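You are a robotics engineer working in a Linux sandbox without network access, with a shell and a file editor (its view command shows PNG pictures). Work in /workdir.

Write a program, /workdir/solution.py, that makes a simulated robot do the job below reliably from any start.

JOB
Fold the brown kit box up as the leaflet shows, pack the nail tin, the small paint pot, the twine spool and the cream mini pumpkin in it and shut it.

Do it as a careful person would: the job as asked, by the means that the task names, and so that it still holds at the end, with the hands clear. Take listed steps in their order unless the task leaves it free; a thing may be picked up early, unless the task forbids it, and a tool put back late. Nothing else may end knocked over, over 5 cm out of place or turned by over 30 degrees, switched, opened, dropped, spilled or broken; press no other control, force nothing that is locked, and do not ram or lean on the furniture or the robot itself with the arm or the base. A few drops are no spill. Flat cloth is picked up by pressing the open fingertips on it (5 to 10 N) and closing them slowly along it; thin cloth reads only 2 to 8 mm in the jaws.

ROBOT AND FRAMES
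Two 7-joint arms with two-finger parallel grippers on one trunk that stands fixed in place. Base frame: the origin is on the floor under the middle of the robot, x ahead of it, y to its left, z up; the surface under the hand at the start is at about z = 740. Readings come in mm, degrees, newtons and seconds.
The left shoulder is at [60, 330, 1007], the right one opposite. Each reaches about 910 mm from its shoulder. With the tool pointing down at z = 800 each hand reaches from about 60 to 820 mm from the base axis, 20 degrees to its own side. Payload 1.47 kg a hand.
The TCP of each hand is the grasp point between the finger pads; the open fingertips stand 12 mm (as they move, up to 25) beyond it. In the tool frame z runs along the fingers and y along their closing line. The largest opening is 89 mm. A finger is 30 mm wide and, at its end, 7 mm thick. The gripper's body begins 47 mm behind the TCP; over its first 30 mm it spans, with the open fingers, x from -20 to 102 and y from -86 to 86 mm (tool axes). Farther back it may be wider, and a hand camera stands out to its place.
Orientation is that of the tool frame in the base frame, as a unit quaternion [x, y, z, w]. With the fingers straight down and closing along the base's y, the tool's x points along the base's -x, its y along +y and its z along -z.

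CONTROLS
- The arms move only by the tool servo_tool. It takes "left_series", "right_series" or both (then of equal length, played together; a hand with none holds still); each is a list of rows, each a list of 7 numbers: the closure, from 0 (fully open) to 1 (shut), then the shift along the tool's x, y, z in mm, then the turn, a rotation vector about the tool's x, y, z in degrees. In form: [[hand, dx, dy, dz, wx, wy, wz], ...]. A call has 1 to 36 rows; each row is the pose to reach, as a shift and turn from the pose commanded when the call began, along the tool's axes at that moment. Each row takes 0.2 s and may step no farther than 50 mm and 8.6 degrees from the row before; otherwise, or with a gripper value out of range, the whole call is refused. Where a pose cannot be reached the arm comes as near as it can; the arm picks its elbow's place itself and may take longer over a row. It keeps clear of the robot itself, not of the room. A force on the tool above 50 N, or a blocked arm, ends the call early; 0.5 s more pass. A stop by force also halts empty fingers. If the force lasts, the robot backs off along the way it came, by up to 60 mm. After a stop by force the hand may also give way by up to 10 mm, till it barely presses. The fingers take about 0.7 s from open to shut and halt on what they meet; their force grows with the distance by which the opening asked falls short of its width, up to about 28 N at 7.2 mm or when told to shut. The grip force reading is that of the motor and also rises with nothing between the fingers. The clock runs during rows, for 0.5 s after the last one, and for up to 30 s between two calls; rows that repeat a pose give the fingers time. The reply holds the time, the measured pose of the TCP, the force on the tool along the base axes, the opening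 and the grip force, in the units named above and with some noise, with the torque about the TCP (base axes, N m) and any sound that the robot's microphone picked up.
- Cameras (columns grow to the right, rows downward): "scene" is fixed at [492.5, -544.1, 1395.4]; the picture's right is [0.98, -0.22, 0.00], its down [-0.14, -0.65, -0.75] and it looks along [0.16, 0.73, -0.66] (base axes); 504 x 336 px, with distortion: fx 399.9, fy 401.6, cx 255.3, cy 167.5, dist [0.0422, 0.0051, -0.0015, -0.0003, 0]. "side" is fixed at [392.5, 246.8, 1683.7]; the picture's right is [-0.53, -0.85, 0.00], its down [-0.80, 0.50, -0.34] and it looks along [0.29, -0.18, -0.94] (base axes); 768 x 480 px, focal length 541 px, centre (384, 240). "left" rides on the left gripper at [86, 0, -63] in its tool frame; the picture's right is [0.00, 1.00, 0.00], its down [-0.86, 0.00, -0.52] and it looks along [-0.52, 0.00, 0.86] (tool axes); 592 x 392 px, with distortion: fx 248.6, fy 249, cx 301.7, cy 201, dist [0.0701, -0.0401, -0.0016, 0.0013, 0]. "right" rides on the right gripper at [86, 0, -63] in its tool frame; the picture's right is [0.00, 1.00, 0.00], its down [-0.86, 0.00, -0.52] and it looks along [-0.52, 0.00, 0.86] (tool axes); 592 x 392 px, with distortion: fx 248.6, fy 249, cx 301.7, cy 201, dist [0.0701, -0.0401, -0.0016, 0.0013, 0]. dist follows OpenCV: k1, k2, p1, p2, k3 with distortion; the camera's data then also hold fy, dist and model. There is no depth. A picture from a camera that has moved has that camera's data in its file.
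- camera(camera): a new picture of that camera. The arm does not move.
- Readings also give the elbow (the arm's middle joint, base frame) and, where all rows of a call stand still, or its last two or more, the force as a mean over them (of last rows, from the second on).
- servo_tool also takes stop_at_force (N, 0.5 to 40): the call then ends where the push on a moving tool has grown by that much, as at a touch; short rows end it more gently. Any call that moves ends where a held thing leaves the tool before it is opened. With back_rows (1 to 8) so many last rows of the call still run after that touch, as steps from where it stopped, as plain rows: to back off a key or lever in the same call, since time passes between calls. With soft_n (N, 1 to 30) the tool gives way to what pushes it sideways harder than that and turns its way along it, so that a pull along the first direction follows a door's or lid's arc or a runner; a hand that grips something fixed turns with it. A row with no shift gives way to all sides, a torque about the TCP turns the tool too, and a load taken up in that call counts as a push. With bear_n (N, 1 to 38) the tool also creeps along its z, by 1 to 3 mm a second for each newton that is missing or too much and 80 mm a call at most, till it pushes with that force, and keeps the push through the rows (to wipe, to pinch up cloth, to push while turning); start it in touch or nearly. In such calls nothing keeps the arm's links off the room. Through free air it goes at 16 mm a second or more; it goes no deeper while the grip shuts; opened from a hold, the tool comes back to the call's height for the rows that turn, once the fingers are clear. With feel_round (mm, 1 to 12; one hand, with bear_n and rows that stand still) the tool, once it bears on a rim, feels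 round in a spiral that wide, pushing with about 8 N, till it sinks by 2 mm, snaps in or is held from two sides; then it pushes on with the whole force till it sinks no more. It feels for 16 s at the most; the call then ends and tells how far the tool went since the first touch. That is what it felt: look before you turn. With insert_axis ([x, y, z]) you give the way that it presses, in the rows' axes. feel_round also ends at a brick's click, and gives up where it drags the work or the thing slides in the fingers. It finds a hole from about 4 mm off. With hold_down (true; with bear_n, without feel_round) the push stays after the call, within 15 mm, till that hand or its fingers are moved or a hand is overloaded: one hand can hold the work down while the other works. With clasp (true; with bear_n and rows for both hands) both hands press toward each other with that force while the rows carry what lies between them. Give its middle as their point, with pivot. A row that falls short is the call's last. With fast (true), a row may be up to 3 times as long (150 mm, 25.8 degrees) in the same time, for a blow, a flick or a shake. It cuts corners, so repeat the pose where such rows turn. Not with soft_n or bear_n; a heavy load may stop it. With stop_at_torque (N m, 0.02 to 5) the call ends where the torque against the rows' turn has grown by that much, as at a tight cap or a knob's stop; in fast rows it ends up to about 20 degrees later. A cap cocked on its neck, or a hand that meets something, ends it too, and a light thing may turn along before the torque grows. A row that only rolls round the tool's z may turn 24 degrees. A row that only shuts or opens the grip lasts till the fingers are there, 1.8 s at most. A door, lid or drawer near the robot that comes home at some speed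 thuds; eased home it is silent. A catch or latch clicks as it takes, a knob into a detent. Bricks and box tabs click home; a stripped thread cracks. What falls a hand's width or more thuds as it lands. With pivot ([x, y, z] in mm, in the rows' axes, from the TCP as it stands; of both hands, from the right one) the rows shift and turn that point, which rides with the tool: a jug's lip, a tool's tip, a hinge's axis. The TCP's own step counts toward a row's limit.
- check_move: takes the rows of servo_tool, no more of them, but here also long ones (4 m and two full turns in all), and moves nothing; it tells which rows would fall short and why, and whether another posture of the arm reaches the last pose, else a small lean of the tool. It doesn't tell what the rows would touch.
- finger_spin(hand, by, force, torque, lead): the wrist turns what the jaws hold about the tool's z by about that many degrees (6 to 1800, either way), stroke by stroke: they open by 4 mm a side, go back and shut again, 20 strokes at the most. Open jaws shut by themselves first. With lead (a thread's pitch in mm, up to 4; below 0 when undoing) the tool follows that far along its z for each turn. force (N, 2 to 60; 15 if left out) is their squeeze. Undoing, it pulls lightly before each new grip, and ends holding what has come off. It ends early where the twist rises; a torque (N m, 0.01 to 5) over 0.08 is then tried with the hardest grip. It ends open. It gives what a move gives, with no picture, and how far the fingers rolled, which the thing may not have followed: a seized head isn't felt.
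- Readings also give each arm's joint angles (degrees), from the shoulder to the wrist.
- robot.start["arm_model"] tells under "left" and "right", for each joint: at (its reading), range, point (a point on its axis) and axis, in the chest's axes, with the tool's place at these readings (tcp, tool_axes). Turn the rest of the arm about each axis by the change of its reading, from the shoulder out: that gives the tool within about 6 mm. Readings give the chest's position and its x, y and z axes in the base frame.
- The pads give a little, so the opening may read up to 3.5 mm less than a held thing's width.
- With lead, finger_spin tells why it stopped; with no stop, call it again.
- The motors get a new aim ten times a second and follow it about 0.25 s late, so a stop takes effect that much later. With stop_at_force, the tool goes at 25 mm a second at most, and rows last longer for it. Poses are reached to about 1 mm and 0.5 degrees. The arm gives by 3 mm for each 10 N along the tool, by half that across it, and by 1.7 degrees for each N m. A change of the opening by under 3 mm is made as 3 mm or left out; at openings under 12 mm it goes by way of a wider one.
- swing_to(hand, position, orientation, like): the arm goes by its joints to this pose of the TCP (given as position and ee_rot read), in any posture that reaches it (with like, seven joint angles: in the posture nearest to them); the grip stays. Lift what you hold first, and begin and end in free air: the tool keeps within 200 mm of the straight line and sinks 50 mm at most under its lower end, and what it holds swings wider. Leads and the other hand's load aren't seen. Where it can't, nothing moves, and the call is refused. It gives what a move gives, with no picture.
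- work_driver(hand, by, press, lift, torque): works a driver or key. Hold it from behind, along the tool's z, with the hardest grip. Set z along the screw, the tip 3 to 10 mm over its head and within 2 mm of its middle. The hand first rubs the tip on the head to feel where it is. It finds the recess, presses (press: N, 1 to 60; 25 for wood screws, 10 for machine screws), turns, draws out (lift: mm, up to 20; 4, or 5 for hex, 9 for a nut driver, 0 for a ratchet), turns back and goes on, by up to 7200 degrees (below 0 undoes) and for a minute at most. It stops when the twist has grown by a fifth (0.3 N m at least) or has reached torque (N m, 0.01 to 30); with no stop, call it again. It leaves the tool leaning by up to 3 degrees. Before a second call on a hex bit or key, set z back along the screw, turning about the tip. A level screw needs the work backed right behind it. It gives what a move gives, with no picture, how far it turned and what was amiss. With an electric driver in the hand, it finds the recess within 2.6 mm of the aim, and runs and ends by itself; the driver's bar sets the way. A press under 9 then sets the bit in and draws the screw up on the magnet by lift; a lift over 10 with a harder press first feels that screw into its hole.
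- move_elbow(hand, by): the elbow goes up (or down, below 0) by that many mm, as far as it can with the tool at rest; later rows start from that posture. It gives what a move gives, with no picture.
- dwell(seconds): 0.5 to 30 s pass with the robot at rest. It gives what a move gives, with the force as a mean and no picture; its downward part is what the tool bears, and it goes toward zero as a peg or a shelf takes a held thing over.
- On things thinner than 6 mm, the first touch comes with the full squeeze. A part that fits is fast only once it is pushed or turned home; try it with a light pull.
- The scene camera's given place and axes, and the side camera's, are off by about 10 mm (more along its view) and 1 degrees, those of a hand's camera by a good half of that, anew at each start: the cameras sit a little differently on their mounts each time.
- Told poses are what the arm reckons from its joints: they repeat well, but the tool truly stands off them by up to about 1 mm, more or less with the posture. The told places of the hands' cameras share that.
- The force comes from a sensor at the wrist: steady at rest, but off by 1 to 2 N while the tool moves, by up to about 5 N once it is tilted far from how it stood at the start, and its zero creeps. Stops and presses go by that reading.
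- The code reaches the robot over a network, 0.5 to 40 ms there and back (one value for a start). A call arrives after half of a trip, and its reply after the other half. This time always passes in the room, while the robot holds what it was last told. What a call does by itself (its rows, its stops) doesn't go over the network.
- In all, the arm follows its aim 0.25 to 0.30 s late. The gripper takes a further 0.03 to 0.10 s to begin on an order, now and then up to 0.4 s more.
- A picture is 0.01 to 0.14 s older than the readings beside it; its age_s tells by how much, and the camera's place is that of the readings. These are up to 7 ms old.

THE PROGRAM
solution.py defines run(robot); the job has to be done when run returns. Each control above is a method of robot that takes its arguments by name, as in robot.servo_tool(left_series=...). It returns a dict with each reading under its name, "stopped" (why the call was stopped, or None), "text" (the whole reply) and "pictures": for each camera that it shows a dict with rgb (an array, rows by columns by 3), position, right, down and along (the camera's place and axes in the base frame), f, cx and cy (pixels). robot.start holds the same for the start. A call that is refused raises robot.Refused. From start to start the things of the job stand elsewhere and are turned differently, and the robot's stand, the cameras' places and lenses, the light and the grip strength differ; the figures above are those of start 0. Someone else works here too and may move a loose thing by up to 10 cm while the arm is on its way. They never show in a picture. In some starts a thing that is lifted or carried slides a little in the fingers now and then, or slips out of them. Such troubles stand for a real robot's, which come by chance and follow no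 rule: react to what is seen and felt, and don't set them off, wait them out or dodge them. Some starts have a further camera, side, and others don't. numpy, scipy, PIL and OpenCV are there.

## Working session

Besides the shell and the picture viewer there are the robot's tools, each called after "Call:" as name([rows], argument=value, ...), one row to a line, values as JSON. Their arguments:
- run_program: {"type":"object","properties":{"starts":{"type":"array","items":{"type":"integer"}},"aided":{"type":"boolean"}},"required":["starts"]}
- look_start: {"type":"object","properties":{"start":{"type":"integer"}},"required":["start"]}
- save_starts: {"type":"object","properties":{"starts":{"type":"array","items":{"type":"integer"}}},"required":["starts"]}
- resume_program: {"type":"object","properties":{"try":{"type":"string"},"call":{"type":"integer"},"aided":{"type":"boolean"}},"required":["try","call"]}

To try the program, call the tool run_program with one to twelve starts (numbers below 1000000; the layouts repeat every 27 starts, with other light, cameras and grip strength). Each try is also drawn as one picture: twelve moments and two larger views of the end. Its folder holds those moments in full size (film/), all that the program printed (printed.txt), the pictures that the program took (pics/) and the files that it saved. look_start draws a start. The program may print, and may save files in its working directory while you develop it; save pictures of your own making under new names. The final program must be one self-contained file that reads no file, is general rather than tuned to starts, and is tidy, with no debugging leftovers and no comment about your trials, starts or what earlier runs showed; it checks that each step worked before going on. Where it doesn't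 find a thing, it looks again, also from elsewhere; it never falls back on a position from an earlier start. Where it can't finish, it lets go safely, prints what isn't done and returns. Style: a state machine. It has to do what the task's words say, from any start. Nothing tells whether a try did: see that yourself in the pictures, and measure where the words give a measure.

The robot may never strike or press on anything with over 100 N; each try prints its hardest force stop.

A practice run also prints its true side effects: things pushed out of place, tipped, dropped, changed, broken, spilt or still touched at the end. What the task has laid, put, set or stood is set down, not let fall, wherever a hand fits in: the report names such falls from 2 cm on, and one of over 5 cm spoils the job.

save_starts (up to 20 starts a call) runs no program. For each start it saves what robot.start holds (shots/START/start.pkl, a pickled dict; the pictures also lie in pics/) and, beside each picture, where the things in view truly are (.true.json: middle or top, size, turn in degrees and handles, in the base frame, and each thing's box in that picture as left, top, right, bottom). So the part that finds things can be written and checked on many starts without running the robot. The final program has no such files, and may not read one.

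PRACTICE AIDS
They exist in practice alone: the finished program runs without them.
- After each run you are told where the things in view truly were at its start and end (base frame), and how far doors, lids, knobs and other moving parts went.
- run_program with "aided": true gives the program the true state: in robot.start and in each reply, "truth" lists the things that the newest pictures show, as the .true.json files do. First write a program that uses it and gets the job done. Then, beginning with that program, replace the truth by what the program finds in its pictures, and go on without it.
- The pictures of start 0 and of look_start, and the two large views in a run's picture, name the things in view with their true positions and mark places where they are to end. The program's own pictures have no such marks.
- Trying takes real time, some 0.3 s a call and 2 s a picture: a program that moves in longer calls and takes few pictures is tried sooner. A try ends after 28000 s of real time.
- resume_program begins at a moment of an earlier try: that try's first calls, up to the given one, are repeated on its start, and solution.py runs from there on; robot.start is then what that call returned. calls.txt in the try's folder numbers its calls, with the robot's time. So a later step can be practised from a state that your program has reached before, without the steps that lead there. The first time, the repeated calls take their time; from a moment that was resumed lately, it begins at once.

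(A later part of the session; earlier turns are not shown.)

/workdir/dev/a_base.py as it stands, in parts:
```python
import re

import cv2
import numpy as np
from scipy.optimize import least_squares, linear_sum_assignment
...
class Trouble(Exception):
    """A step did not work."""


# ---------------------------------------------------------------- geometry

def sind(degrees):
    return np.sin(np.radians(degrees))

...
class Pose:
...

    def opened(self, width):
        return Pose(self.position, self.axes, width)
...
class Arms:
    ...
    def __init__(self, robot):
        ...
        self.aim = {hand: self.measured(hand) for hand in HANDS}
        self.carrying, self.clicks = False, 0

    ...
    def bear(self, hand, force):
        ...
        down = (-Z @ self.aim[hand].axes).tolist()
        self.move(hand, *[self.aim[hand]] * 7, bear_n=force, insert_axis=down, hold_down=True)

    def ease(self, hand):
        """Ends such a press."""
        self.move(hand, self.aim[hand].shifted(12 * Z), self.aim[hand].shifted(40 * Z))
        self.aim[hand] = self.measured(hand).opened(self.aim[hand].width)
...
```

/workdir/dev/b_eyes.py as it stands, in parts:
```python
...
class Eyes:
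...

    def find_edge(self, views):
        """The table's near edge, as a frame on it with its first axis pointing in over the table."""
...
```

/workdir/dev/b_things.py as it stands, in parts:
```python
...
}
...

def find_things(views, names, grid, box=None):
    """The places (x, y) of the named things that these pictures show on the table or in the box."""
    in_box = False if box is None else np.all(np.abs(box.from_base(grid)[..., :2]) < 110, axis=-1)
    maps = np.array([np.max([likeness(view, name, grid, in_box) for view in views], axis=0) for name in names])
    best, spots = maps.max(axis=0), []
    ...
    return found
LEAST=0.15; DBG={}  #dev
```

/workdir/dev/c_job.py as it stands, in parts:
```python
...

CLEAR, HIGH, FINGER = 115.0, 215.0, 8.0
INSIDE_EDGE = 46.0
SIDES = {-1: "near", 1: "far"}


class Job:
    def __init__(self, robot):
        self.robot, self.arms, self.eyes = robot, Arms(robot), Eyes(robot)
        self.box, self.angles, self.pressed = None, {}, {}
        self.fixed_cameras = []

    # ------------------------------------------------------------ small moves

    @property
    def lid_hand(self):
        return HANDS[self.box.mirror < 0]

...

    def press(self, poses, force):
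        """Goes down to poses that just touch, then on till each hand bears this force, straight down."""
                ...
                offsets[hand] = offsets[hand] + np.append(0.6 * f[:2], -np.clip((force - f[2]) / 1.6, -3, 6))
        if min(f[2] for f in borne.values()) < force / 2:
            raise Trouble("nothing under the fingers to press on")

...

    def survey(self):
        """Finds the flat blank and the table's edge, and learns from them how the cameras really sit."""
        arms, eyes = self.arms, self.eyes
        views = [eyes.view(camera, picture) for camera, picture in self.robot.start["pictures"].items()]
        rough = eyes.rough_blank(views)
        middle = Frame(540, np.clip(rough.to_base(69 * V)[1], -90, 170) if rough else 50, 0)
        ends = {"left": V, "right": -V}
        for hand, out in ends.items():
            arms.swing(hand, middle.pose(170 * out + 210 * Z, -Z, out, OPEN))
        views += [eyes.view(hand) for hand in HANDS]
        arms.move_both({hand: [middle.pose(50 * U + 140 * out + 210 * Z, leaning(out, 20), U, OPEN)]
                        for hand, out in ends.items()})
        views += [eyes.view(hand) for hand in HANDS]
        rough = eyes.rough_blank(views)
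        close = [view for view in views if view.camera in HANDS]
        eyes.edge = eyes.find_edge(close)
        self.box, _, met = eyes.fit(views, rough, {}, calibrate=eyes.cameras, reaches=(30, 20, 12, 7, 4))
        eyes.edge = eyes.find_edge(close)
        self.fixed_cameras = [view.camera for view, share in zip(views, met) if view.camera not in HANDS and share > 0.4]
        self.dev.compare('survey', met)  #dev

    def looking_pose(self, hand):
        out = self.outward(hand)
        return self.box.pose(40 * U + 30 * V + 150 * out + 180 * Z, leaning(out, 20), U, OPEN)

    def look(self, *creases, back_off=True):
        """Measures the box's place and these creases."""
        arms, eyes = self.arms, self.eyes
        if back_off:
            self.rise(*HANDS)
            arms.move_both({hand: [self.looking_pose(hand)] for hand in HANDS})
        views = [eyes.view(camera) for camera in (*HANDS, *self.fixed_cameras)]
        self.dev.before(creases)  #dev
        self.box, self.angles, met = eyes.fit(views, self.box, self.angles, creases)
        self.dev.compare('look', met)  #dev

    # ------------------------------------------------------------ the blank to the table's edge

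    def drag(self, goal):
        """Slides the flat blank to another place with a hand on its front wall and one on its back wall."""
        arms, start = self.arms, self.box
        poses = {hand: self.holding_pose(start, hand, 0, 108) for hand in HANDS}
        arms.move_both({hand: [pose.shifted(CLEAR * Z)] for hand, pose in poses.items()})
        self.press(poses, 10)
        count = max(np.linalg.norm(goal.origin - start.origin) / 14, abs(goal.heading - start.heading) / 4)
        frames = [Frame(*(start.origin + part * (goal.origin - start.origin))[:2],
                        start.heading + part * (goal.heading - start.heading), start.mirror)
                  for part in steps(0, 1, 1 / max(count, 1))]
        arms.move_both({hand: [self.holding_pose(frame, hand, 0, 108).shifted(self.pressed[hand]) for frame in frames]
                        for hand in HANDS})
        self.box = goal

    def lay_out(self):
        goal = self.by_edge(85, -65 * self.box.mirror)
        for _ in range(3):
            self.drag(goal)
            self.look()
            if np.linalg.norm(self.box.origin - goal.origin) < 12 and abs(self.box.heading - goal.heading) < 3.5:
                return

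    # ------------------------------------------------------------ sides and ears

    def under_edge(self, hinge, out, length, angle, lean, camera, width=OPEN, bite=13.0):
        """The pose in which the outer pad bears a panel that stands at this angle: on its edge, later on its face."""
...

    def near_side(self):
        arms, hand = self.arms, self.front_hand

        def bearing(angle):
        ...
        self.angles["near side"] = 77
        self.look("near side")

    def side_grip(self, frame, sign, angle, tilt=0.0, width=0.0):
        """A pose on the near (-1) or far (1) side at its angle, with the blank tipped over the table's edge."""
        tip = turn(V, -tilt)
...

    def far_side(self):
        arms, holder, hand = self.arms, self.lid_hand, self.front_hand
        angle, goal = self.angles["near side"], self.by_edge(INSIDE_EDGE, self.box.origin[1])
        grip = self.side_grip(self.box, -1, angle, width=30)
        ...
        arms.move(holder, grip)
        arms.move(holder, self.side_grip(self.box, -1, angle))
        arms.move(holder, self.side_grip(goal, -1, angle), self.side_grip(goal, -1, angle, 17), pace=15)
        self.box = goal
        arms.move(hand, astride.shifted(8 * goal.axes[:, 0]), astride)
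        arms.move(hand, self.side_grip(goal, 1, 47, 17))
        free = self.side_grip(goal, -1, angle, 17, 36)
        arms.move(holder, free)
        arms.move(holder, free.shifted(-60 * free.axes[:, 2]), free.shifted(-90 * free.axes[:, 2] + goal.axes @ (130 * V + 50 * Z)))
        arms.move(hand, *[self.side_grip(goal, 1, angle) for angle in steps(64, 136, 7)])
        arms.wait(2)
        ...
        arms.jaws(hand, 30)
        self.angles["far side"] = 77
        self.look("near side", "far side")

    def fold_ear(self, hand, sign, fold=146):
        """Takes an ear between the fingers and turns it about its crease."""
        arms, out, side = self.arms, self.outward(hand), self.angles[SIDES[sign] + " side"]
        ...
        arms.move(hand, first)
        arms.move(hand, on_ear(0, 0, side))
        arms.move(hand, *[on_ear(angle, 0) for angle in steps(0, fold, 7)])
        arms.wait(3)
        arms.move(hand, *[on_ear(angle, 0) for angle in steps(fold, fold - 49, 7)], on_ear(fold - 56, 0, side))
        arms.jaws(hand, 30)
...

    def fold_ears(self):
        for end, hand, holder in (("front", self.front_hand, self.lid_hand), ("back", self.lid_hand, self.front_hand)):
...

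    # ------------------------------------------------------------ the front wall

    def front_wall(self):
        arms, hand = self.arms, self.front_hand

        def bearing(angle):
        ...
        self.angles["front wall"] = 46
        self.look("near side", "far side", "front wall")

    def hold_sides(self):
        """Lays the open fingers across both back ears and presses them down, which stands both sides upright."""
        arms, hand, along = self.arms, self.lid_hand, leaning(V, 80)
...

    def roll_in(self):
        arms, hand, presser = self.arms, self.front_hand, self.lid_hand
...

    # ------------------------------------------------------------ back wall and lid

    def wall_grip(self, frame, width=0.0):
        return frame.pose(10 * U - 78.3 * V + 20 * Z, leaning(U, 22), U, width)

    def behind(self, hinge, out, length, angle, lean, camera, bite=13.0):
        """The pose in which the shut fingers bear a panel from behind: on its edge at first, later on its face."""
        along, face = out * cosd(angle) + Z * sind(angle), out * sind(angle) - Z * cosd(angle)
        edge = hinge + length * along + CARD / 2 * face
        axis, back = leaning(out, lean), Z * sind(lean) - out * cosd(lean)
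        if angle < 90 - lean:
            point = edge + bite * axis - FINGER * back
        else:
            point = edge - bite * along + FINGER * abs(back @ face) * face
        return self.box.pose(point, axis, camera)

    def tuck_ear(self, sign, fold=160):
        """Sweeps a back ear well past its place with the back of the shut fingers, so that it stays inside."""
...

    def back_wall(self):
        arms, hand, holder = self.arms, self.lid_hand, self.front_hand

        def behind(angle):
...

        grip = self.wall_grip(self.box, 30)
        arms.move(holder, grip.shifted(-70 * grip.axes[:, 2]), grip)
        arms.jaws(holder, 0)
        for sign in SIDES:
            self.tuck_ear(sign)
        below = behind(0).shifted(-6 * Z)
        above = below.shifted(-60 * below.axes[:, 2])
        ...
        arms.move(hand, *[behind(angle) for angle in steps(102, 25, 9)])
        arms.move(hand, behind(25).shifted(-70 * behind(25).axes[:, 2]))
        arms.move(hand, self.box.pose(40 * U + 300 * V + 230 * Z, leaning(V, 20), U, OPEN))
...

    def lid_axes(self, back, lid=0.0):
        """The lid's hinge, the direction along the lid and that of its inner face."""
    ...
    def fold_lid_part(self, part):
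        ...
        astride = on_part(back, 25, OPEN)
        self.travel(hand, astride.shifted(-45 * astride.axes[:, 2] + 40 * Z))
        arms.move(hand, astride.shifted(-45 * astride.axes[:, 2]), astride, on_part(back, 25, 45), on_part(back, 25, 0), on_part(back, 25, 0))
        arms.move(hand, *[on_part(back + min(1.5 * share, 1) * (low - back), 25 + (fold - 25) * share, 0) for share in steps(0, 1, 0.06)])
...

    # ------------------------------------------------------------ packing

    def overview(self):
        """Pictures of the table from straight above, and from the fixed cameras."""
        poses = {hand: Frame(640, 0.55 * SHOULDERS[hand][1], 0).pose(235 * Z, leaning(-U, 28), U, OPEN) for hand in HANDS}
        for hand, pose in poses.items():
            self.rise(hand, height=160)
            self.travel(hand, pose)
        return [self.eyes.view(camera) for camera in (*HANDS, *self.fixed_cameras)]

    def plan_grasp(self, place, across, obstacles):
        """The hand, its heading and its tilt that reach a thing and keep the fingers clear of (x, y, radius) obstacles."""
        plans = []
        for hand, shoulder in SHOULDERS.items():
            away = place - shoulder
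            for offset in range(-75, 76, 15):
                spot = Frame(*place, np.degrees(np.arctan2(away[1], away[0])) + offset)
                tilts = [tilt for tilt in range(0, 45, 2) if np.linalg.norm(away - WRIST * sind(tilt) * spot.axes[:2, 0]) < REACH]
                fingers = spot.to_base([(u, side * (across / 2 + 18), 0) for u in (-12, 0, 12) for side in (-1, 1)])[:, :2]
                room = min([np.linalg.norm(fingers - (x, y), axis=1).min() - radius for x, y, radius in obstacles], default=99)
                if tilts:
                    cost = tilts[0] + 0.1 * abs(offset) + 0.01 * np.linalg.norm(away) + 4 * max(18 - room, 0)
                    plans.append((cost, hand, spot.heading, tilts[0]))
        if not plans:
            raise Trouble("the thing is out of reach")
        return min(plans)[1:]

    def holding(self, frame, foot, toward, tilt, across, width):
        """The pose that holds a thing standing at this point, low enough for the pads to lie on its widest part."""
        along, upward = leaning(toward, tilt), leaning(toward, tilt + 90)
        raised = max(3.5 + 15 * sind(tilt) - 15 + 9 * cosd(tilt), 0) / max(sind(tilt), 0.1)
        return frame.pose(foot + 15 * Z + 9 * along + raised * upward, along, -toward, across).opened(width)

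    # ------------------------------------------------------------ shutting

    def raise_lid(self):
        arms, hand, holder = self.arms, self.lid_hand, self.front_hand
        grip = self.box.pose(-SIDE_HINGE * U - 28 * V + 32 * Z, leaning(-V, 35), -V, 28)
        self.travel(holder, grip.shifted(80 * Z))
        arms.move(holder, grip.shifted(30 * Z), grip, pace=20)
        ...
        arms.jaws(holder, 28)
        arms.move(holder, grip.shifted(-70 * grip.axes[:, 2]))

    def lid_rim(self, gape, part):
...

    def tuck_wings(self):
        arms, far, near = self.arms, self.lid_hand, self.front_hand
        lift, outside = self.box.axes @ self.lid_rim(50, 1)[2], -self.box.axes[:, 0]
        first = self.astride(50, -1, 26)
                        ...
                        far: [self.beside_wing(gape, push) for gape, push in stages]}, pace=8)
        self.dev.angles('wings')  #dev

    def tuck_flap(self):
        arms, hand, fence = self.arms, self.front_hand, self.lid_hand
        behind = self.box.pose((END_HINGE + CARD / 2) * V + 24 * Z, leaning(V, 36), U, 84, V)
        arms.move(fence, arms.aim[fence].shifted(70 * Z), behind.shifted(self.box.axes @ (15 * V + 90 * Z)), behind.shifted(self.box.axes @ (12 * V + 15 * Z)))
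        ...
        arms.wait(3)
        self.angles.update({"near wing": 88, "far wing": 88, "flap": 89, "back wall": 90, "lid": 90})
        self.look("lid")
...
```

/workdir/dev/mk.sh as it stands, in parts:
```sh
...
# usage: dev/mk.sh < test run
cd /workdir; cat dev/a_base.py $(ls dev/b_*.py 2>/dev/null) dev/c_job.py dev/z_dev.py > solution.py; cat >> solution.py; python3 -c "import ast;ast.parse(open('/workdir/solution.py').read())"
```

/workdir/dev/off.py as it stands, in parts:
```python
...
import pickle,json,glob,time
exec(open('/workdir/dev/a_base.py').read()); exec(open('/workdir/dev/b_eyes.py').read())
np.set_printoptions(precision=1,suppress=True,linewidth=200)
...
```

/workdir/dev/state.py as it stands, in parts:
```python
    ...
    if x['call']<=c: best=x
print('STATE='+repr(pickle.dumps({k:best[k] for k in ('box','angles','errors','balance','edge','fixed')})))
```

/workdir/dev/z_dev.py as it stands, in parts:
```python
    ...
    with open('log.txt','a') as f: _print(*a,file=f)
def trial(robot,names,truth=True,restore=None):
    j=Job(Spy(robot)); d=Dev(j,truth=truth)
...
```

```bash
cd /workdir; cp dev/c_job.py dev/old_c_job2.txt; python3 - <<'EOF'
s=open('dev/b_eyes.py').read()
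s=s.replace('''    def find_edge(self, views):''','''    def support(self, views, frame, angles):
        """How well the pictures bear out the model: outline points that are met count for it, the others against."""
        outlines = [self.outline(view, fold_up(frame, angles), 4) for view in views]
        return sum(sum(len(match[1]) for match in matches) - 0.3 * sum(sought.values()) for matches, sought in outlines)

    def likeliest(self, views, frame, angles, crease, others):
        """A crease's expected angle, unless the pictures clearly speak for one of the others."""
        supports = {angle: self.support(views, frame, {**angles, crease: angle}) for angle in others}
        supports[angles.get(crease, 0)] = self.support(views, frame, angles) + 25
        return max(supports, key=supports.get)

    def find_edge(self, views):''')
open('dev/b_eyes.py','w').write(s)

s=open('dev/b_things.py').read()
s=s.replace('def find_things(views, names, grid, box=None):','def find_things(views, names, grid, box, least=0.45):')
s=s.replace('''    in_box = False if box is None else np.all(np.abs(box.from_base(grid)[..., :2]) < 110, axis=-1)
''','''    in_box = np.all(np.abs(box.from_base(grid)[..., :2]) < 110, axis=-1)
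''').replace('> LEAST','> least').replace('LEAST=0.15; DBG','DBG')
open('dev/b_things.py','w').write(s)

s=open('dev/a_base.py').read()
s=s.replace("import re\n","import re\nfrom collections import Counter\nfrom contextlib import suppress\n")
s=s.replace('''    """A step did not work."""
''','''    """A step did not work."""


def require(condition, complaint):
    if not condition:
        raise Trouble(complaint)
''')
s=s.replace("self.carrying, self.clicks = False, 0","self.carrying, self.bearing, self.clicks = None, None, 0")
s=s.replace('''hold_down=True)
''','''hold_down=True)
        self.bearing = hand
''')
s=s.replace('''    def ease(self, hand):
        """Ends such a press."""
''','''    def ease(self):
        """Ends such a press."""
        hand, self.bearing = self.bearing, None
''')
open('dev/a_base.py','w').write(s)

s=open('dev/c_job.py').read()
def rep(a,b,cnt=1):
    global s
    assert s.count(a)>=1,a
    s=s.replace(a,b) if cnt==0 else s.replace(a,b,cnt)
def block(a,b,new):
    global s
    i=s.index(a); j=s.index(b,i) if b else len(s)
    s=s[:i]+new+s[j:]
block('CLEAR, HIGH','    # ------------------------------------------------------------ small moves','''CLEAR, HIGH, FINGER = 115.0, 215.0, 8.0
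INSIDE_EDGE, OVER_WALL = 46.0, 62.0
SIDES = {-1: "near", 1: "far"}
SLOTS = [np.array([u, v, CARD]) for u in (-37.0, 37.0) for v in (-22.0, 34.0)]


class Job:
    """The states of the job. Each is a method that gives the next state's name, or raises Trouble."""

    def __init__(self, robot):
        self.robot, self.arms, self.eyes = robot, Arms(robot), Eyes(robot)
        self.box, self.angles, self.fixed_cameras = None, {}, []
        self.things, self.packed, self.grasp = {}, {}, None
        self.pressed, self.failures, self.interrupted = {}, Counter(), None

''')
rep('''    def press(self, poses, force):''','''    def card_points(self, frame):
        """The outlines of the box's panels as seen from above, when it lies at this frame."""
        return np.concatenate([RIMS[name][0] @ matrix.T + shift
                               for name, (matrix, shift) in fold_up(frame, self.angles).items()])[:, :2]

    def room(self, frame, places):
        """How far the card at this frame stays from the nearest of some places."""
        card = self.card_points(frame)
        return min([np.linalg.norm(card - place, axis=1).min() for place in places], default=np.inf)

    def work_place(self, inside):
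        """A place at the table's edge where both hands reach the box well and it keeps clear of the things."""
        frames = [self.by_edge(inside, y * self.box.mirror) for y in range(-65, 40, 10)]
        return max(frames, key=lambda frame: min(self.room(frame, self.things.values()), 52))

    def pinch(self, hand, pose, what):
        self.arms.move(hand, pose.opened(0))
        require(self.arms.width(hand) > 1.2, f"the fingers missed the {what}")

    def press(self, poses, force):''')
rep('''        if min(f[2] for f in borne.values()) < force / 2:
            raise Trouble("nothing under the fingers to press on")''','''        require(min(f[2] for f in borne.values()) > force / 2, "there is nothing under the fingers to press on")''')
block('    def survey(self):','    def looking_pose','''    def survey(self):
        """Finds the flat blank and the table's edge, and learns from them how the cameras really sit."""
        arms, eyes, again = self.arms, self.eyes, self.failures["survey"]
        for error in eyes.errors.values():
            error[:] = 0
        views = [eyes.view(camera, None if again else picture) for camera, picture in self.robot.start["pictures"].items()]
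        rough = eyes.rough_box(views, {})
        middle = Frame(540, np.clip(rough.to_base(69 * V)[1], -90, 170) if rough else 50, 0)
        ends, height = {"left": V, "right": -V}, (210 + 50 * again) * Z
        for hand, out in ends.items():
            arms.swing(hand, middle.pose(170 * out + height, -Z, out, OPEN))
        views += [eyes.view(hand) for hand in HANDS]
        arms.move_both({hand: [middle.pose(50 * U + 140 * out + height, leaning(out, 20), U, OPEN)]
                        for hand, out in ends.items()})
        views += [eyes.view(hand) for hand in HANDS]
        close = [view for view in views if view.camera in HANDS]
        rough, eyes.edge = eyes.rough_box(views, {}), eyes.find_edge(close)
        require(rough, "the flat box is not to be seen")
        box, _, met = eyes.fit(views, rough, {}, calibrate=eyes.cameras, reaches=(30, 20, 12, 7, 4))
        require(np.mean(met) > 0.45, "the flat box's outline is unclear")
        eyes.edge = eyes.find_edge(close)
        require(eyes.edge, "the table's edge is not to be seen")
        self.box = box
        self.fixed_cameras = [view.camera for view, share in zip(views, met) if view.camera not in HANDS and share > 0.4]
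        seen = find_things(close, list(THINGS), table_grid(CELL, 0, 540, 940, -420, 540), box)
        self.things = {name: place for name, place in seen.items() if self.room(box, [place]) > 25}
        self.dev.compare('survey', met)  #dev
        self.dev.things()  #dev
        return "lay_out"

''')
block('    def look(self','    # ------------------------------------------------------------ the blank to','''    def look(self, *creases, back_off=True):
        """Measures the box's place and these creases, and gives the pictures."""
        arms, eyes = self.arms, self.eyes
        if back_off:
            self.rise(*HANDS)
            arms.move_both({hand: [self.looking_pose(hand)] for hand in HANDS})
        views = [eyes.view(camera) for camera in (*HANDS, *self.fixed_cameras)]
        self.dev.before(creases)  #dev
        box, angles, met = self.measure(views, self.box, creases, (14, 7, 4))
        if np.mean(met) < 0.36:
            rough = eyes.rough_box(views, self.angles, [box.mirror]) or self.box
            box, angles, met = max((box, angles, met), self.measure(views, rough, creases, (30, 20, 12, 7, 4)),
                                   key=lambda result: np.mean(result[2]))
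            print('  searched', met)  #dev
        require(np.mean(met) > 0.27, "the box is not to be seen as it should be")
        self.box, self.angles = box, angles
        self.dev.compare('look', met)  #dev
        return views

    def measure(self, views, box, creases, reaches):
        box, angles, met = self.eyes.fit(views, box, self.angles, creases, reaches=reaches)
        likeliest = dict(angles)
        for crease in creases:
            likeliest[crease] = self.eyes.likeliest(views, box, likeliest, crease, np.arange(0, angles[crease] - 17, 12))
        return (box, angles, met) if likeliest == angles else self.eyes.fit(views, box, likeliest, creases)

    def check(self, least, *creases):
        for crease in creases:
            require(self.angles[crease] >= least, f"the {crease} stands at only {self.angles[crease]:.0f} degrees")

''')
block('    def lay_out(self):','    # ------------------------------------------------------------ sides and','''    def lay_out(self):
        """Brings the blank to where its near side overhangs the table's edge, so that a finger gets under it."""
        goal = self.work_place(85)
        for _ in range(3):
            self.drag(goal)
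            self.look()
            if np.linalg.norm(self.box.origin - goal.origin) < 12 and abs(self.box.heading - goal.heading) < 3.5:
                return "near_side"
        raise Trouble("the flat box does not follow the fingers")

''')
rep('''    def near_side(self):
''','''    def near_side(self):
        """Lifts the overhanging side from below and creases it well past upright, as it springs back."""
''')
rep('''        self.look("near side")
''','''        self.look("near side")
        self.check(66, "near side")
        return "far_side"
''')
rep('''    def far_side(self):
''','''    def far_side(self):
        """Tips the blank over the table's edge by its near side, which lifts the far side into the other hand."""
''')
rep('''        arms.move(holder, self.side_grip(self.box, -1, angle))
''','''        self.pinch(holder, self.side_grip(self.box, -1, angle), "near side")
''')
rep('''        arms.move(hand, self.side_grip(goal, 1, 47, 17))
''','''        self.pinch(hand, self.side_grip(goal, 1, 47, 17), "far side")
''')
rep('''        arms.move(holder, free.shifted(-60 * free.axes[:, 2]), free.shifted(-90 * free.axes[:, 2] + goal.axes @ (130 * V + 50 * Z)))
''','''        arms.move(holder, free.back(60), free.back(90).shifted(goal.axes @ (130 * V + 50 * Z)))
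''')
rep('''        self.angles["far side"] = 77
        self.look("near side", "far side")
''','''        self.angles["far side"] = 77
        self.look("near side", "far side")
        self.check(66, "far side")
        return "ears"
''')
rep('''        arms.move(hand, on_ear(0, 0, side))
''','''        self.pinch(hand, on_ear(0, 0, side), "ear")
''')
rep('''        arms.wait(3)
        arms.move(hand, *[on_ear(angle, 0) for angle in steps(fold, fold - 49''','''        require(arms.width(hand) > 1.2, "the ear slipped out of the fingers")
        arms.wait(3)
        arms.move(hand, *[on_ear(angle, 0) for angle in steps(fold, fold - 49''')
block('    def fold_ears(self):','    # ------------------------------------------------------------ the front wall','''    def ears(self):
        for end, hand, holder in (("front", self.front_hand, self.lid_hand), ("back", self.lid_hand, self.front_hand)):
            flat = [sign for sign, side in SIDES.items() if f"{side} {end} ear" not in self.angles]
            if flat:
                self.hold_down(holder, 15, 48)
                for sign in flat:
                    self.fold_ear(hand, sign)
                    self.angles[f"{SIDES[sign]} {end} ear"] = 83
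                self.look("near side", "far side")
        return "front_wall"

''')
rep('''    def front_wall(self):
''','''    def front_wall(self):
        """Lifts the front wall by its overhanging corner and creases it."""
''')
rep('''        self.look("near side", "far side", "front wall")
''','''        self.look("near side", "far side", "front wall")
        self.check(33, "front wall")
        return "inner_wall"
''')
block('    def roll_in(self):','    # ------------------------------------------------------------ back wall and lid','''    def inner_wall(self):
        """Rolls the inner wall over the front ears and presses the wall's top till both tabs click into their slots."""
        arms, hand, presser = self.arms, self.front_hand, self.lid_hand
        self.hold_sides()
        first = self.angles["front wall"] - 24
        arms.move(hand, self.behind_wall(first).shifted(self.box.axes @ (-45 * V + 55 * Z)), self.behind_wall(first))
        arms.move(hand, *[self.behind_wall(wall) for wall in steps(first, 80, 10)], self.roll_pose(0))
        arms.move(hand, *[self.roll_pose(roll) for roll in steps(0, 180, 4)])
        arms.jaws(hand, 0)
        self.dev.angles('shut', presser)  #dev
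        require(6 < arms.width(hand) < 14, "the inner wall did not roll in")
        arms.ease()
        self.rise(presser, height=125)
        top = self.box.pose(-40 * U - 82 * V + 59 * Z, leaning((-0.7, 0.7, 0), 45), U + V)
        self.travel(presser, top.shifted(self.box.axes @ (-20 * U + 110 * V + 65 * Z)))
        arms.move(presser, top.shifted(self.box.axes @ (-20 * U + 70 * V + 40 * Z)), top.shifted(15 * Z))
        self.press({presser: top}, 24)
        arms.jaws(hand, 22)
        for _ in range(6):
            self.dev.angles(f'clicks {arms.clicks} {arms.force(presser)}')  #dev
            if arms.clicks >= 2:
                break
            arms.jaws(hand, 0)
            arms.jaws(hand, 22)
        self.rise(presser)
        arms.move(presser, arms.aim[presser].shifted(self.box.axes @ (110 * V + 40 * Z)))
        self.travel(presser, self.looking_pose(presser))
        require(arms.clicks >= 2, "the tabs did not click home")
        self.angles.update({"near side": 89, "far side": 89, "front wall": 90, "wall top": 83, "inner wall": 97})
        self.look()
        return "back_wall"

''')
rep('''        return frame.pose(10 * U - 78.3 * V + 20 * Z, leaning(U, 22), U, width)
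''','''        return frame.pose(10 * U - 78.3 * V + 20 * Z, leaning(U, 22), U, width)

    def hold_front(self):
        """Takes hold of the finished front wall, unless the hand has it already."""
        arms, hand, grip = self.arms, self.front_hand, self.wall_grip(self.box, 30)
        if arms.aim[hand].width > 0:
            arms.move(hand, grip.back(70), grip)
            self.pinch(hand, grip, "front wall")

    def look_at_lid(self, *creases):
        self.rise(self.lid_hand, height=150)
        self.travel(self.lid_hand, self.box.pose(40 * U + 300 * V + 230 * Z, leaning(V, 20), U, OPEN))
        self.look("back wall", *creases, back_off=False)
''')
rep('''    def back_wall(self):
''','''    def back_wall(self):
        """Creases the back wall by lifting the lid's overhanging wing, then slides the box in over the table."""
''')
rep('''        grip = self.wall_grip(self.box, 30)
        arms.move(holder, grip.shifted(-70 * grip.axes[:, 2]), grip)
        arms.jaws(holder, 0)
        for sign in SIDES:
            self.tuck_ear(sign)
''','''        self.hold_front()
        for sign in SIDES:
            self.tuck_ear(sign)
''')
block('''        arms.move(hand, behind(25).shifted(-70''','    def lid_axes','''        arms.move(hand, behind(25).back(70))
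        self.angles["back wall"] = 33
        self.look_at_lid()
        self.check(20, "back wall")
        goal = self.work_place(max(55, 510 - self.eyes.edge.origin[0]))
        arms.move(holder, self.wall_grip(goal).shifted(Z), pace=12)
        self.box = goal
        self.look_at_lid("lid")
        return "wings"

''')
block('''        arms.move(hand, astride.shifted(-45 * astride.axes[:, 2]), astride, on_part''','    # ------------------------------------------------------------ packing','''        arms.move(hand, astride.back(45), astride, on_part(back, 25, 45), on_part(back, 25, 0))
        self.pinch(hand, on_part(back, 25, 0), "wing" if part else "flap")
        arms.move(hand, *[on_part(back + min(1.5 * share, 1) * (low - back), 25 + (fold - 25) * share, 0)
                          for share in steps(0, 1, 0.06)])
        self.dev.angles('lid part')  #dev
        arms.wait(3)
        released = on_part(back if part else 12, 0.6 * fold, 50)
        arms.move(hand, *[on_part(back if part else 8, angle, 0) for angle in steps(fold, 0.6 * fold, 7)],
                  released, released.back(50).shifted(20 * Z))

    def wings(self):
        self.hold_front()
        for sign, side in SIDES.items():
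            if self.angles.get(side + " wing", 0) < 58:
                self.fold_lid_part(sign)
                self.angles[side + " wing"] = 72
        self.look_at_lid("near wing", "far wing")
        self.check(58, "near wing", "far wing")
        return "flap"

    def flap(self):
        self.hold_front()
        self.fold_lid_part(0)
        self.arms.jaws(self.front_hand, 30)
        self.angles.update({"flap": 80, "back wall": 11, "lid": 0})
        self.look("back wall", "flap")
        self.check(60, "flap")
        return "find"

''')
block('    def overview(self):','    def holding(self','''    def overview(self):
        """Pictures of the table from above, after trouble from other places each time."""
        x, y = [(640, 180), (700, 270), (580, 300), (710, 130)][self.failures["find"] % 4]
        for hand, sign in zip(HANDS, (1, -1)):
            self.rise(hand, height=160)
            self.travel(hand, Frame(x, sign * y, 0).pose(235 * Z, leaning(-U, 28), U, OPEN))
        return [self.eyes.view(hand) for hand in HANDS]

    def find(self):
        """Finds the things that are not packed yet. One that lies in the box, but not in a slot, is still to do."""
        missing = [name for name in THINGS if name not in self.packed]
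        views = [self.eyes.view(hand) for hand in HANDS] + self.overview()
        self.things = find_things(views, missing, table_grid(CELL, 0, 390, 960, -440, 560), self.box)
        self.dev.things(views)  #dev
        require(self.things, f"the {missing[0]} is not to be seen")
        return "pick"

    def plan_grasp(self, name):
        """The hand, its heading and its tilt that reach a thing and keep the fingers clear of everything else."""
        place, radius = self.things[name], THINGS[name][0]
        others = [(spot, THINGS[other][0]) for other, spot in {**self.things, **self.packed}.items() if other != name]
        obstacles = np.array([(*spot, size) for spot, size in others] + [(*spot, 2) for spot in self.card_points(self.box)])
        plans = []
        for hand, shoulder in SHOULDERS.items():
            away = place - shoulder
            for offset in range(-75, 76, 15):
                spot = Frame(*place, np.degrees(np.arctan2(away[1], away[0])) + offset)
                tilts = [tilt for tilt in range(0, 45, 2) if np.linalg.norm(away - WRIST * sind(tilt) * spot.axes[:2, 0]) < REACH]
                fingers = spot.to_base([(u, side * (radius + 18), 0) for u in (-12, 0, 12) for side in (-1, 1)])
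                room = (np.linalg.norm(fingers[:, None, :2] - obstacles[:, :2], axis=2) - obstacles[:, 2]).min()
                if tilts:
                    cost = tilts[0] + 0.1 * abs(offset) + 0.01 * np.linalg.norm(away) + 4 * max(18 - room, 0)
                    plans.append((cost, Grasp(name, hand, spot.heading, tilts[0])))
        require(plans, f"the {name} is out of reach")
        return min(plans)[1]

''')
block('    def holding(self','    # ------------------------------------------------------------ shutting','''    def holding(self, frame, foot, toward, width):
        """The pose that holds the thing standing at this point, low enough for the pads to lie on its widest part."""
        tilt, across = self.grasp.tilt, 2 * THINGS[self.grasp.name][0]
        along, upward = leaning(toward, tilt), leaning(toward, tilt + 90)
        raised = max(3.5 + 15 * sind(tilt) - 15 + 9 * cosd(tilt), 0) / max(sind(tilt), 0.1)
        return frame.pose(foot + 15 * Z + 9 * along + raised * upward, along, -toward, across).opened(width)

    def in_box(self, place):
        return np.all(np.abs(self.box.from_base((*place, TABLE))[:2]) < END_HINGE)

    def over_thing(self, height, width):
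        place = self.things[self.grasp.name]
        return self.holding(Frame(*place, self.grasp.heading), (height + CARD * self.in_box(place)) * Z, -U, width)

    def aim_at_thing(self):
        """Measures the thing's place from close by. Tells how far off it was."""
        name, hand = self.grasp[:2]
        x, y = place = self.things[name]
        seen = find_things([self.eyes.view(hand)], [name], table_grid(CELL, 0, x - 60, x + 60, y - 60, y + 60), self.box, 0.28)
        self.dev.aimed(name, place, seen)  #dev
        require(name in seen and np.linalg.norm(seen[name] - place) < 16, f"the {name} is no longer where it was")
        self.things[name] = seen[name]
        return np.linalg.norm(seen[name] - place)

    def check_hold(self):
        require(34 < self.arms.width(self.grasp.hand) < 58, f"the {self.grasp.name} is not in the fingers")

    def pick(self):
        """Takes a thing: first one that lies astray in the box, else the one that needs the hand tilted most."""
        arms = self.arms
        self.grasp = max(map(self.plan_grasp, self.things), key=lambda grasp: (self.in_box(self.things[grasp.name]), grasp.tilt))
        name, hand = self.grasp[:2]
        wide = 2 * THINGS[name][0] + 24
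        self.park(HANDS[hand == "left"])
        self.travel(hand, self.over_thing(100, wide))
        for height in (100, 50, 45):
            arms.move(hand, self.over_thing(height, wide))
            moved = self.aim_at_thing()
        require(moved < 4, f"the {name} does not stand still")
        require(not arms.move(hand, self.over_thing(40, wide), self.over_thing(0, wide), pace=5, stop_at_force=4),
                "the fingers came down on something")
        arms.jaws(hand, 30)
        self.check_hold()
        arms.carrying = hand
        arms.move(hand, self.over_thing(OVER_WALL, 30), pace=8)
        self.check_hold()
        return "place"

    def set_down(self, pose):
        """Lowers the held thing till it stands, which should be at this pose, and lets it go."""
        arms, hand = self.arms, self.grasp.hand
        touched = arms.move(hand, pose.shifted(22 * Z), pace=5, stop_at_force=4)
        touched = touched or arms.move(hand, pose.shifted(-8 * Z), pace=3, stop_at_force=3)
        self.check_hold()
        self.dev.note(f'touch {bool(touched)} {arms.aim[hand].position[2] - pose.position[2]:.1f} w{arms.width(hand):.1f}')  #dev
        require(arms.aim[hand].position[2] < pose.position[2] + 18, f"something is in the way of the {self.grasp.name}")
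        arms.carrying = None
        arms.jaws(hand, arms.width(hand) + 10)
        self.rise(hand)

    def place(self):
        """Sets the held thing into the free slot that lies farthest from the hand's own end of the box."""
        arms, (name, hand) = self.arms, self.grasp[:2]
        out = self.outward(hand)
        taken = [spot for other, spot in {**self.things, **self.packed}.items() if other != name]
        free = [slot for slot in SLOTS if all(np.linalg.norm(self.box.to_base(slot)[:2] - spot) > 49 for spot in taken)]
        require(free, "the box has no free slot")
        slot = min(free, key=lambda slot: slot @ out)
        route = [slot] if self.in_box(self.things[name]) else [170 * U + CARD * Z, slot]
        arms.move(hand, *[self.holding(self.box, point + (OVER_WALL - CARD) * Z, out, 30) for point in route])
        self.check_hold()
        self.set_down(self.holding(self.box, slot, out, 30))
        self.packed[name] = self.box.to_base(slot)[:2]
        del self.things[name]
        self.dev.packed(name)  #dev
        if self.things:
            return "pick"
        self.look("back wall")
        return "raise_lid" if len(self.packed) == len(THINGS) else "find"

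''')
rep('''    def raise_lid(self):
''','''    def raise_lid(self):
        """Swings the lid up from behind, past upright, which stands the back wall up and creases the lid's hinge."""
''')
rep('''        arms.jaws(holder, 0)

        def raising''','''        self.pinch(holder, grip, "near side")

        def raising''')
rep('''        arms.move(holder, grip.shifted(-70 * grip.axes[:, 2]))
''','''        arms.move(holder, grip.back(70))
        self.angles.update({"back wall": 91, "lid": 36})
        self.dev.probe('raised')  #dev
        return "tuck_wings"
''')
rep('''    def tuck_wings(self):
''','''    def tuck_wings(self):
        """Pushes both wings in from the sides and lowers the lid till they are inside the box."""
''')
rep('''        self.dev.angles('wings')  #dev
''','''        self.dev.angles('wings')  #dev
        self.angles.update({"near wing": 88, "far wing": 88, "back wall": 90, "lid": 68})
        self.dev.probe('wings')  #dev
        return "tuck_flap"
''')
rep('''    def tuck_flap(self):
''','''    def tuck_flap(self):
        """Backs the box with one hand; the other pushes the flap in behind the front wall and presses the lid down."""
''')
block('''        self.angles.update({"near wing": 88, "far wing": 88, "flap": 89''',None,'''        self.angles.update({"flap": 89, "lid": 90})
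        views = self.look()
        for crease, others in (("lid", (82, 74, 66)), ("flap", (50, 25, 0)), ("near wing", (70,)), ("far wing", (70,))):
            require(self.eyes.likeliest(views, self.box, self.angles, crease, others) not in others, f"the {crease} is not home")
        return "done"

    # ------------------------------------------------------------ after trouble

    def put_back(self):
        """Sets a thing that is still in the fingers down where it was taken from."""
        arms, hand = self.arms, self.grasp.hand
        self.check_hold()
        above = self.over_thing(OVER_WALL, 30)
        arms.move(hand, arms.aim[hand].shifted(max(above.height() - arms.aim[hand].height(), 0) * Z), above)
        self.set_down(self.over_thing(0, 30))

    def withdraw(self, hand):
        arms = self.arms
        if arms.aim[hand].height() < CLEAR + 60:
            if arms.aim[hand].width < arms.width(hand) - 1:
                arms.jaws(hand, min(arms.width(hand) + 16, OPEN))
            self.rise(hand, height=arms.aim[hand].height() + 2 - self.pressed.get(hand, 0 * Z)[2])
            arms.move(hand, arms.aim[hand].back(50))

    def let_go(self):
        """Gets both hands clear, whatever they were doing."""
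        arms = self.arms
        moves = [self.put_back] * bool(arms.carrying) + [arms.ease] * bool(arms.bearing)
        moves += [partial(self.withdraw, hand) for hand in HANDS] + [partial(self.rise, hand, height=160) for hand in HANDS]
        for move in moves:
            with suppress(Trouble, self.robot.Refused):
                move()
            arms.carrying = None

    def recover(self):
        """Looks how the box lies now and goes back to where the interrupted step begins."""
        state = RESUME.get(self.interrupted, self.interrupted)
        if self.box:
            for hand in HANDS:
                self.travel(hand, self.looking_pose(hand).shifted(50 * self.failures["recover"] * Z))
            self.look(*[crease for crease in self.angles if "ear" not in crease], back_off=False)
        return state


STEPS = {  # state: what is still undone while it has not been passed
    "survey": "finding the box",
    "lay_out": "laying it out",
    "near_side": "folding up the first side",
    "far_side": "folding up the second side",
    "ears": "folding in the ears",
    "front_wall": "folding up the front wall",
    "inner_wall": "locking the inner wall",
    "back_wall": "folding up the back wall",
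    "wings": "folding the lid's wings",
    "flap": "folding the lid's flap",
    "find": "packing",
    "raise_lid": "shutting the box",
}
RESUME = {"pick": "find", "place": "find", "tuck_wings": "raise_lid", "tuck_flap": "raise_lid"}
TRIES = {"find": 6, "pick": 8, "place": 6}


def report(job):
    states = list(STEPS)
    undone = [STEPS[state] for state in states[states.index(RESUME.get(job.interrupted, job.interrupted)):]]
    unpacked = [name for name in THINGS if name not in job.packed]
    print("Not done: " + ", ".join(undone) + "." + (" Not in the box: " + ", ".join(unpacked) + ".") * bool(unpacked))


def run(robot):
    job, state = Job(robot), "survey"
    job, state = Dev.wrap(robot)  #dev
    while state != "done":
        try:
            state = getattr(job, state)()
            state = job.dev.next(state)  #dev
        except (Trouble, robot.Refused) as trouble:
            print(f"Trouble in {state}: {trouble}")
            job.let_go()
            job.failures[state] += 1
            if state != "recover":
                job.interrupted = state
            if job.failures[state] >= TRIES.get(state, 3):
                report(job)
                return
            state = "recover"
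    print("The box is folded, packed and shut.")
''')
import re
s=re.sub(r'(\b[\w]+(?:\(\d+\))?)\.shifted\(-(\d+) \* \1\.axes\[:, 2\]\)',r'\1.back(\2)',s)
rep('astride.shifted(-45 * astride.axes[:, 2] + 40 * Z)','astride.back(45).shifted(40 * Z)')
rep('''SLOTS = [np''','''Grasp = namedtuple("Grasp", "name hand heading tilt")
SLOTS = [np''')
open('dev/c_job.py','w').write(s)
s=open('dev/a_base.py').read()
s=s.replace("import Counter\n","import Counter, namedtuple\n").replace("import suppress\n","import suppress\nfrom functools import partial\n")
s=s.replace('''    def opened(self, width):''','''    def back(self, distance):
        """Drawn back along the fingers."""
        return self.shifted(-distance * self.axes[:, 2])

    def opened(self, width):''')
open('dev/a_base.py','w').write(s)

s=open('dev/z_dev.py').read()
i=s.index('def trial'); j=s.index('class Spy')
s=s[:i]+s[j:]
i=s.index('    def items(s):'); j=s.index('    def state(s):')
s=s[:i]+'''    FIRST='survey'; STOP=(); STATE=None; TRUTH=False; HOOK=None; SNAPS=True
    @classmethod
    def wrap(c,robot):
        j=Job(Spy(robot)); d=c(j,truth=c.TRUTH); d.snaps=c.SNAPS
        if c.STATE: d.restore(c.STATE)
        if c.HOOK: c.HOOK(j)
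        return j,c.FIRST
    def next(s,state):
        if state in s.STOP: return 'done'
        return state
    def note(s,t): print(f'  {s.spy.t:.0f}s #{s.spy.n} {t}')
    def things(s,views=None):
        j=s.job; s.k+=1
        s.note('things '+' '.join(f"{n[-5:]}{p.round()}:{DBG[n]:.2f}"+(f" e{np.linalg.norm(p-s.spy.th[n]['centre'][:2]):.1f}" if n in s.spy.th else '') for n,p in j.things.items()))
        if views: pickle.dump(dict(pics=s.spy.pics[-4:],errors=j.eyes.errors,balance=j.eyes.balance,box=vars(j.box),th=s.spy.th,found=j.things,packed=j.packed),open(f'find{s.k:02d}.pkl','wb'))
    def aimed(s,n,place,seen):
        t=s.spy.th.get(n); j=s.job; s.k+=1
        if n not in seen or np.linalg.norm(seen[n]-place)>3.5 or DBG[n]<.4 or (t and np.linalg.norm(seen[n]-t['centre'][:2])>3.5):
            s.note(f"aim {n} was {place} seen {seen.get(n)} {DBG[n]:.2f} true {t and t['centre']}")
            pickle.dump(dict(pics=s.spy.pics[-1:],errors=j.eyes.errors,balance=j.eyes.balance,box=vars(j.box),th=s.spy.th,place=place,name=n),open(f'aim{s.k:02d}.pkl','wb'))
    def packed(s,n):
        j=s.job
        if s.aided and s.snaps: s.spy.camera(camera=j.grasp.hand)
        t=s.spy.th.get(n); s.note(f"packed {j.grasp} "+(f"off {j.box.from_base(t['centre'])[:2]-j.box.from_base((*j.packed[n],0))[:2]} z{t['foot_top_z']} t{t['tilt']}" if t else ''))
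    def probe(s,tag):
        j=s.job; e=j.eyes; vs=[e.view(c) for c in (*HANDS,*j.fixed_cameras)]; s.k+=1
        b,a,met=e.fit(vs,j.box,j.angles,('lid',))
        s.note(f"probe {tag} {j.box.from_base(b.origin)[:2]} {b.heading-j.box.heading:.1f} lid={a['lid']:.0f} met{np.round(np.array(met)*100).astype(int)} "+(s.line() if s.aided else ''))
        T=s.true() if s.aided else None
        pickle.dump(dict(tag=tag,pics=s.spy.pics[-len(vs):],errors=e.errors,balance=e.balance,edge=vars(e.edge),box=vars(j.box),angles=j.angles,true=T and (vars(T[0]),T[1])),open(f'probe{s.k:02d}.pkl','wb'))
'''+s[j:]
s=s.replace("fixed=j.fixed_cameras,true","fixed=j.fixed_cameras,things=j.things,packed=j.packed,true")
s=s.replace("j.eyes.cameras=list(d['errors'])","j.eyes.cameras=list(d['errors']); j.things=d.get('things') or {}; j.packed=d.get('packed') or {}")
s=s.replace("'swing','travel')","'swing','travel','pinch')")
open('dev/z_dev.py','w').write(s)
s=open('dev/state.py').read().replace("{k:best[k] for k in ('box','angles','errors','balance','edge','fixed')}","{k:best.get(k) for k in ('box','angles','errors','balance','edge','fixed','things','packed')}").replace("'STATE='","'Dev.STATE='")
open('dev/state.py','w').write(s)
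EOF
cat > dev/final.sh <<'EOF'
#!/bin/bash
cd /workdir; cat dev/a_base.py dev/b_eyes.py dev/b_things.py dev/c_job.py | grep -v '#dev$' > ${1:-solution.py}; python3 -m py_compile ${1:-solution.py}
EOF
chmod +x dev/final.sh; dev/final.sh /tmp/f.py; python3 -m pyflakes /tmp/f.py 2>&1 | head; wc /tmp/f.py; grep -n "axes\[:, 2\]" dev/c_job.py
grep -E "fold_ear|fold_lid_part|far_side|raise_lid|back_wall" runs/057_start19/moves.txt | grep -oE "^[0-9]+ [a-z_]+:[0-9]+|w[0-9.]+" | paste - - - | awk '{print $2,$3,$4}' | tr '\n' ';' | cut -c1-2500
```

```text
python3.13: No module named pyflakes
 1357  8301 69333 /tmp/f.py
far_side:677 w88.7 w88.7;far_side:677 w88.7 w88.7;far_side:678 w88.7 w34.0;far_side:678 w88.7 w30.1;far_side:679 w88.7 w30.1;far_side:680 w88.7 w2.9;far_side:681 w88.7 w2.9;far_side:683 w88.7 w2.9;far_side:684 w3.2 w3.2;far_side:686 w2.9 w36.0;far_side:687 w2.9 w36.0;far_side:688 w2.9 w36.0;far_side:690 w2.9 w36.0;far_side:691 w2.9 w36.0;far_side:692 w30.1 w36.0;fold_ear:707 w38.0 w0.0;fold_ear:707 w34.0 w0.0;fold_ear:708 w34.0 w0.0;fold_ear:709 w2.9 w0.0;fold_ear:710 w3.2 w0.0;fold_ear:710 w2.9 w0.0;fold_ear:712 w2.9 w0.0;fold_ear:713 w2.9 w0.0;fold_ear:714 w30.1 w0.0;fold_ear:707 w32.8 w0.0;fold_ear:707 w32.8 w0.0;fold_ear:708 w32.8 w0.0;fold_ear:709 w3.2 w0.0;fold_ear:710 w2.9 w0.0;fold_ear:710 w3.2 w0.0;fold_ear:712 w2.9 w0.0;fold_ear:713 w3.2 w0.0;fold_ear:714 w30.1 w0.0;fold_ear:707 w0.0 w33.7;fold_ear:708 w0.0 w33.7;fold_ear:709 w0.0 w3.2;fold_ear:710 w0.0 w2.9;fold_ear:710 w0.0 w2.9;fold_ear:712 w0.0 w2.9;fold_ear:713 w0.0 w2.9;fold_ear:714 w0.0 w30.1;fold_ear:707 w0.0 w32.8;fold_ear:707 w0.0 w32.8;fold_ear:708 w0.0 w32.8;fold_ear:709 w0.0 w2.9;fold_ear:710 w0.0 w2.9;fold_ear:710 w0.0 w3.2;fold_ear:712 w0.0 w3.2;fold_ear:713 w0.0 w2.9;fold_ear:714 w0.0 w30.1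;back_wall:850 w30.1 w88.4;back_wall:851 w9.5 w88.4;back_wall:856 w9.5 w0.0;back_wall:857 w9.5 w0.0;back_wall:858 w9.5 w0.0;back_wall:860 w9.5 w0.0;back_wall:861 w9.5 w0.0;back_wall:862 w9.5 w88.7;back_wall:864 w9.5 w88.7;fold_lid_part:887 w9.5 w88.7;fold_lid_part:887 w9.5 w88.7;fold_lid_part:888 w9.5 w3.2;fold_lid_part:889 w9.5 w3.2;fold_lid_part:889 w9.5 w3.2;fold_lid_part:891 w9.5 w3.2;fold_lid_part:893 w9.5 w49.7;fold_lid_part:887 w9.5 w88.7;fold_lid_part:888 w9.5 w3.2;fold_lid_part:889 w9.5 w3.2;fold_lid_part:889 w9.5 w3.2;fold_lid_part:891 w9.5 w3.2;fold_lid_part:893 w9.5 w50.4;fold_lid_part:887 w9.5 w88.4;fold_lid_part:888 w9.5 w3.2;fold_lid_part:889 w9.5 w3.2;fold_lid_part:891 w9.5 w3.2;fold_lid_part:893 w9.5 w49.7;raise_lid:942 w32.8 w88.7;raise_lid:942 w27.5 w88.7;raise_lid:943 w27.5 w88.7;raise_lid:944 w3.2 w88.7;raise_lid:954 w2.9 w0.0;raise_lid:955 w2.9 w0.0;raise_lid:956 w2.9 w0.0;raise_lid:957 w2.9 w0.0;raise_lid:959 w28.1 w0.0;raise_lid:960 w28.1 w0.0;
```

```bash
cd /workdir; dev/mk.sh <<'EOF'
def hook(j):
    old=j.lay_out
    def lay():
        old(); return "find"
    j.lay_out=lay
Dev.HOOK=hook; Dev.STOP=('raise_lid',)
EOF
```

```text
(no output)
```

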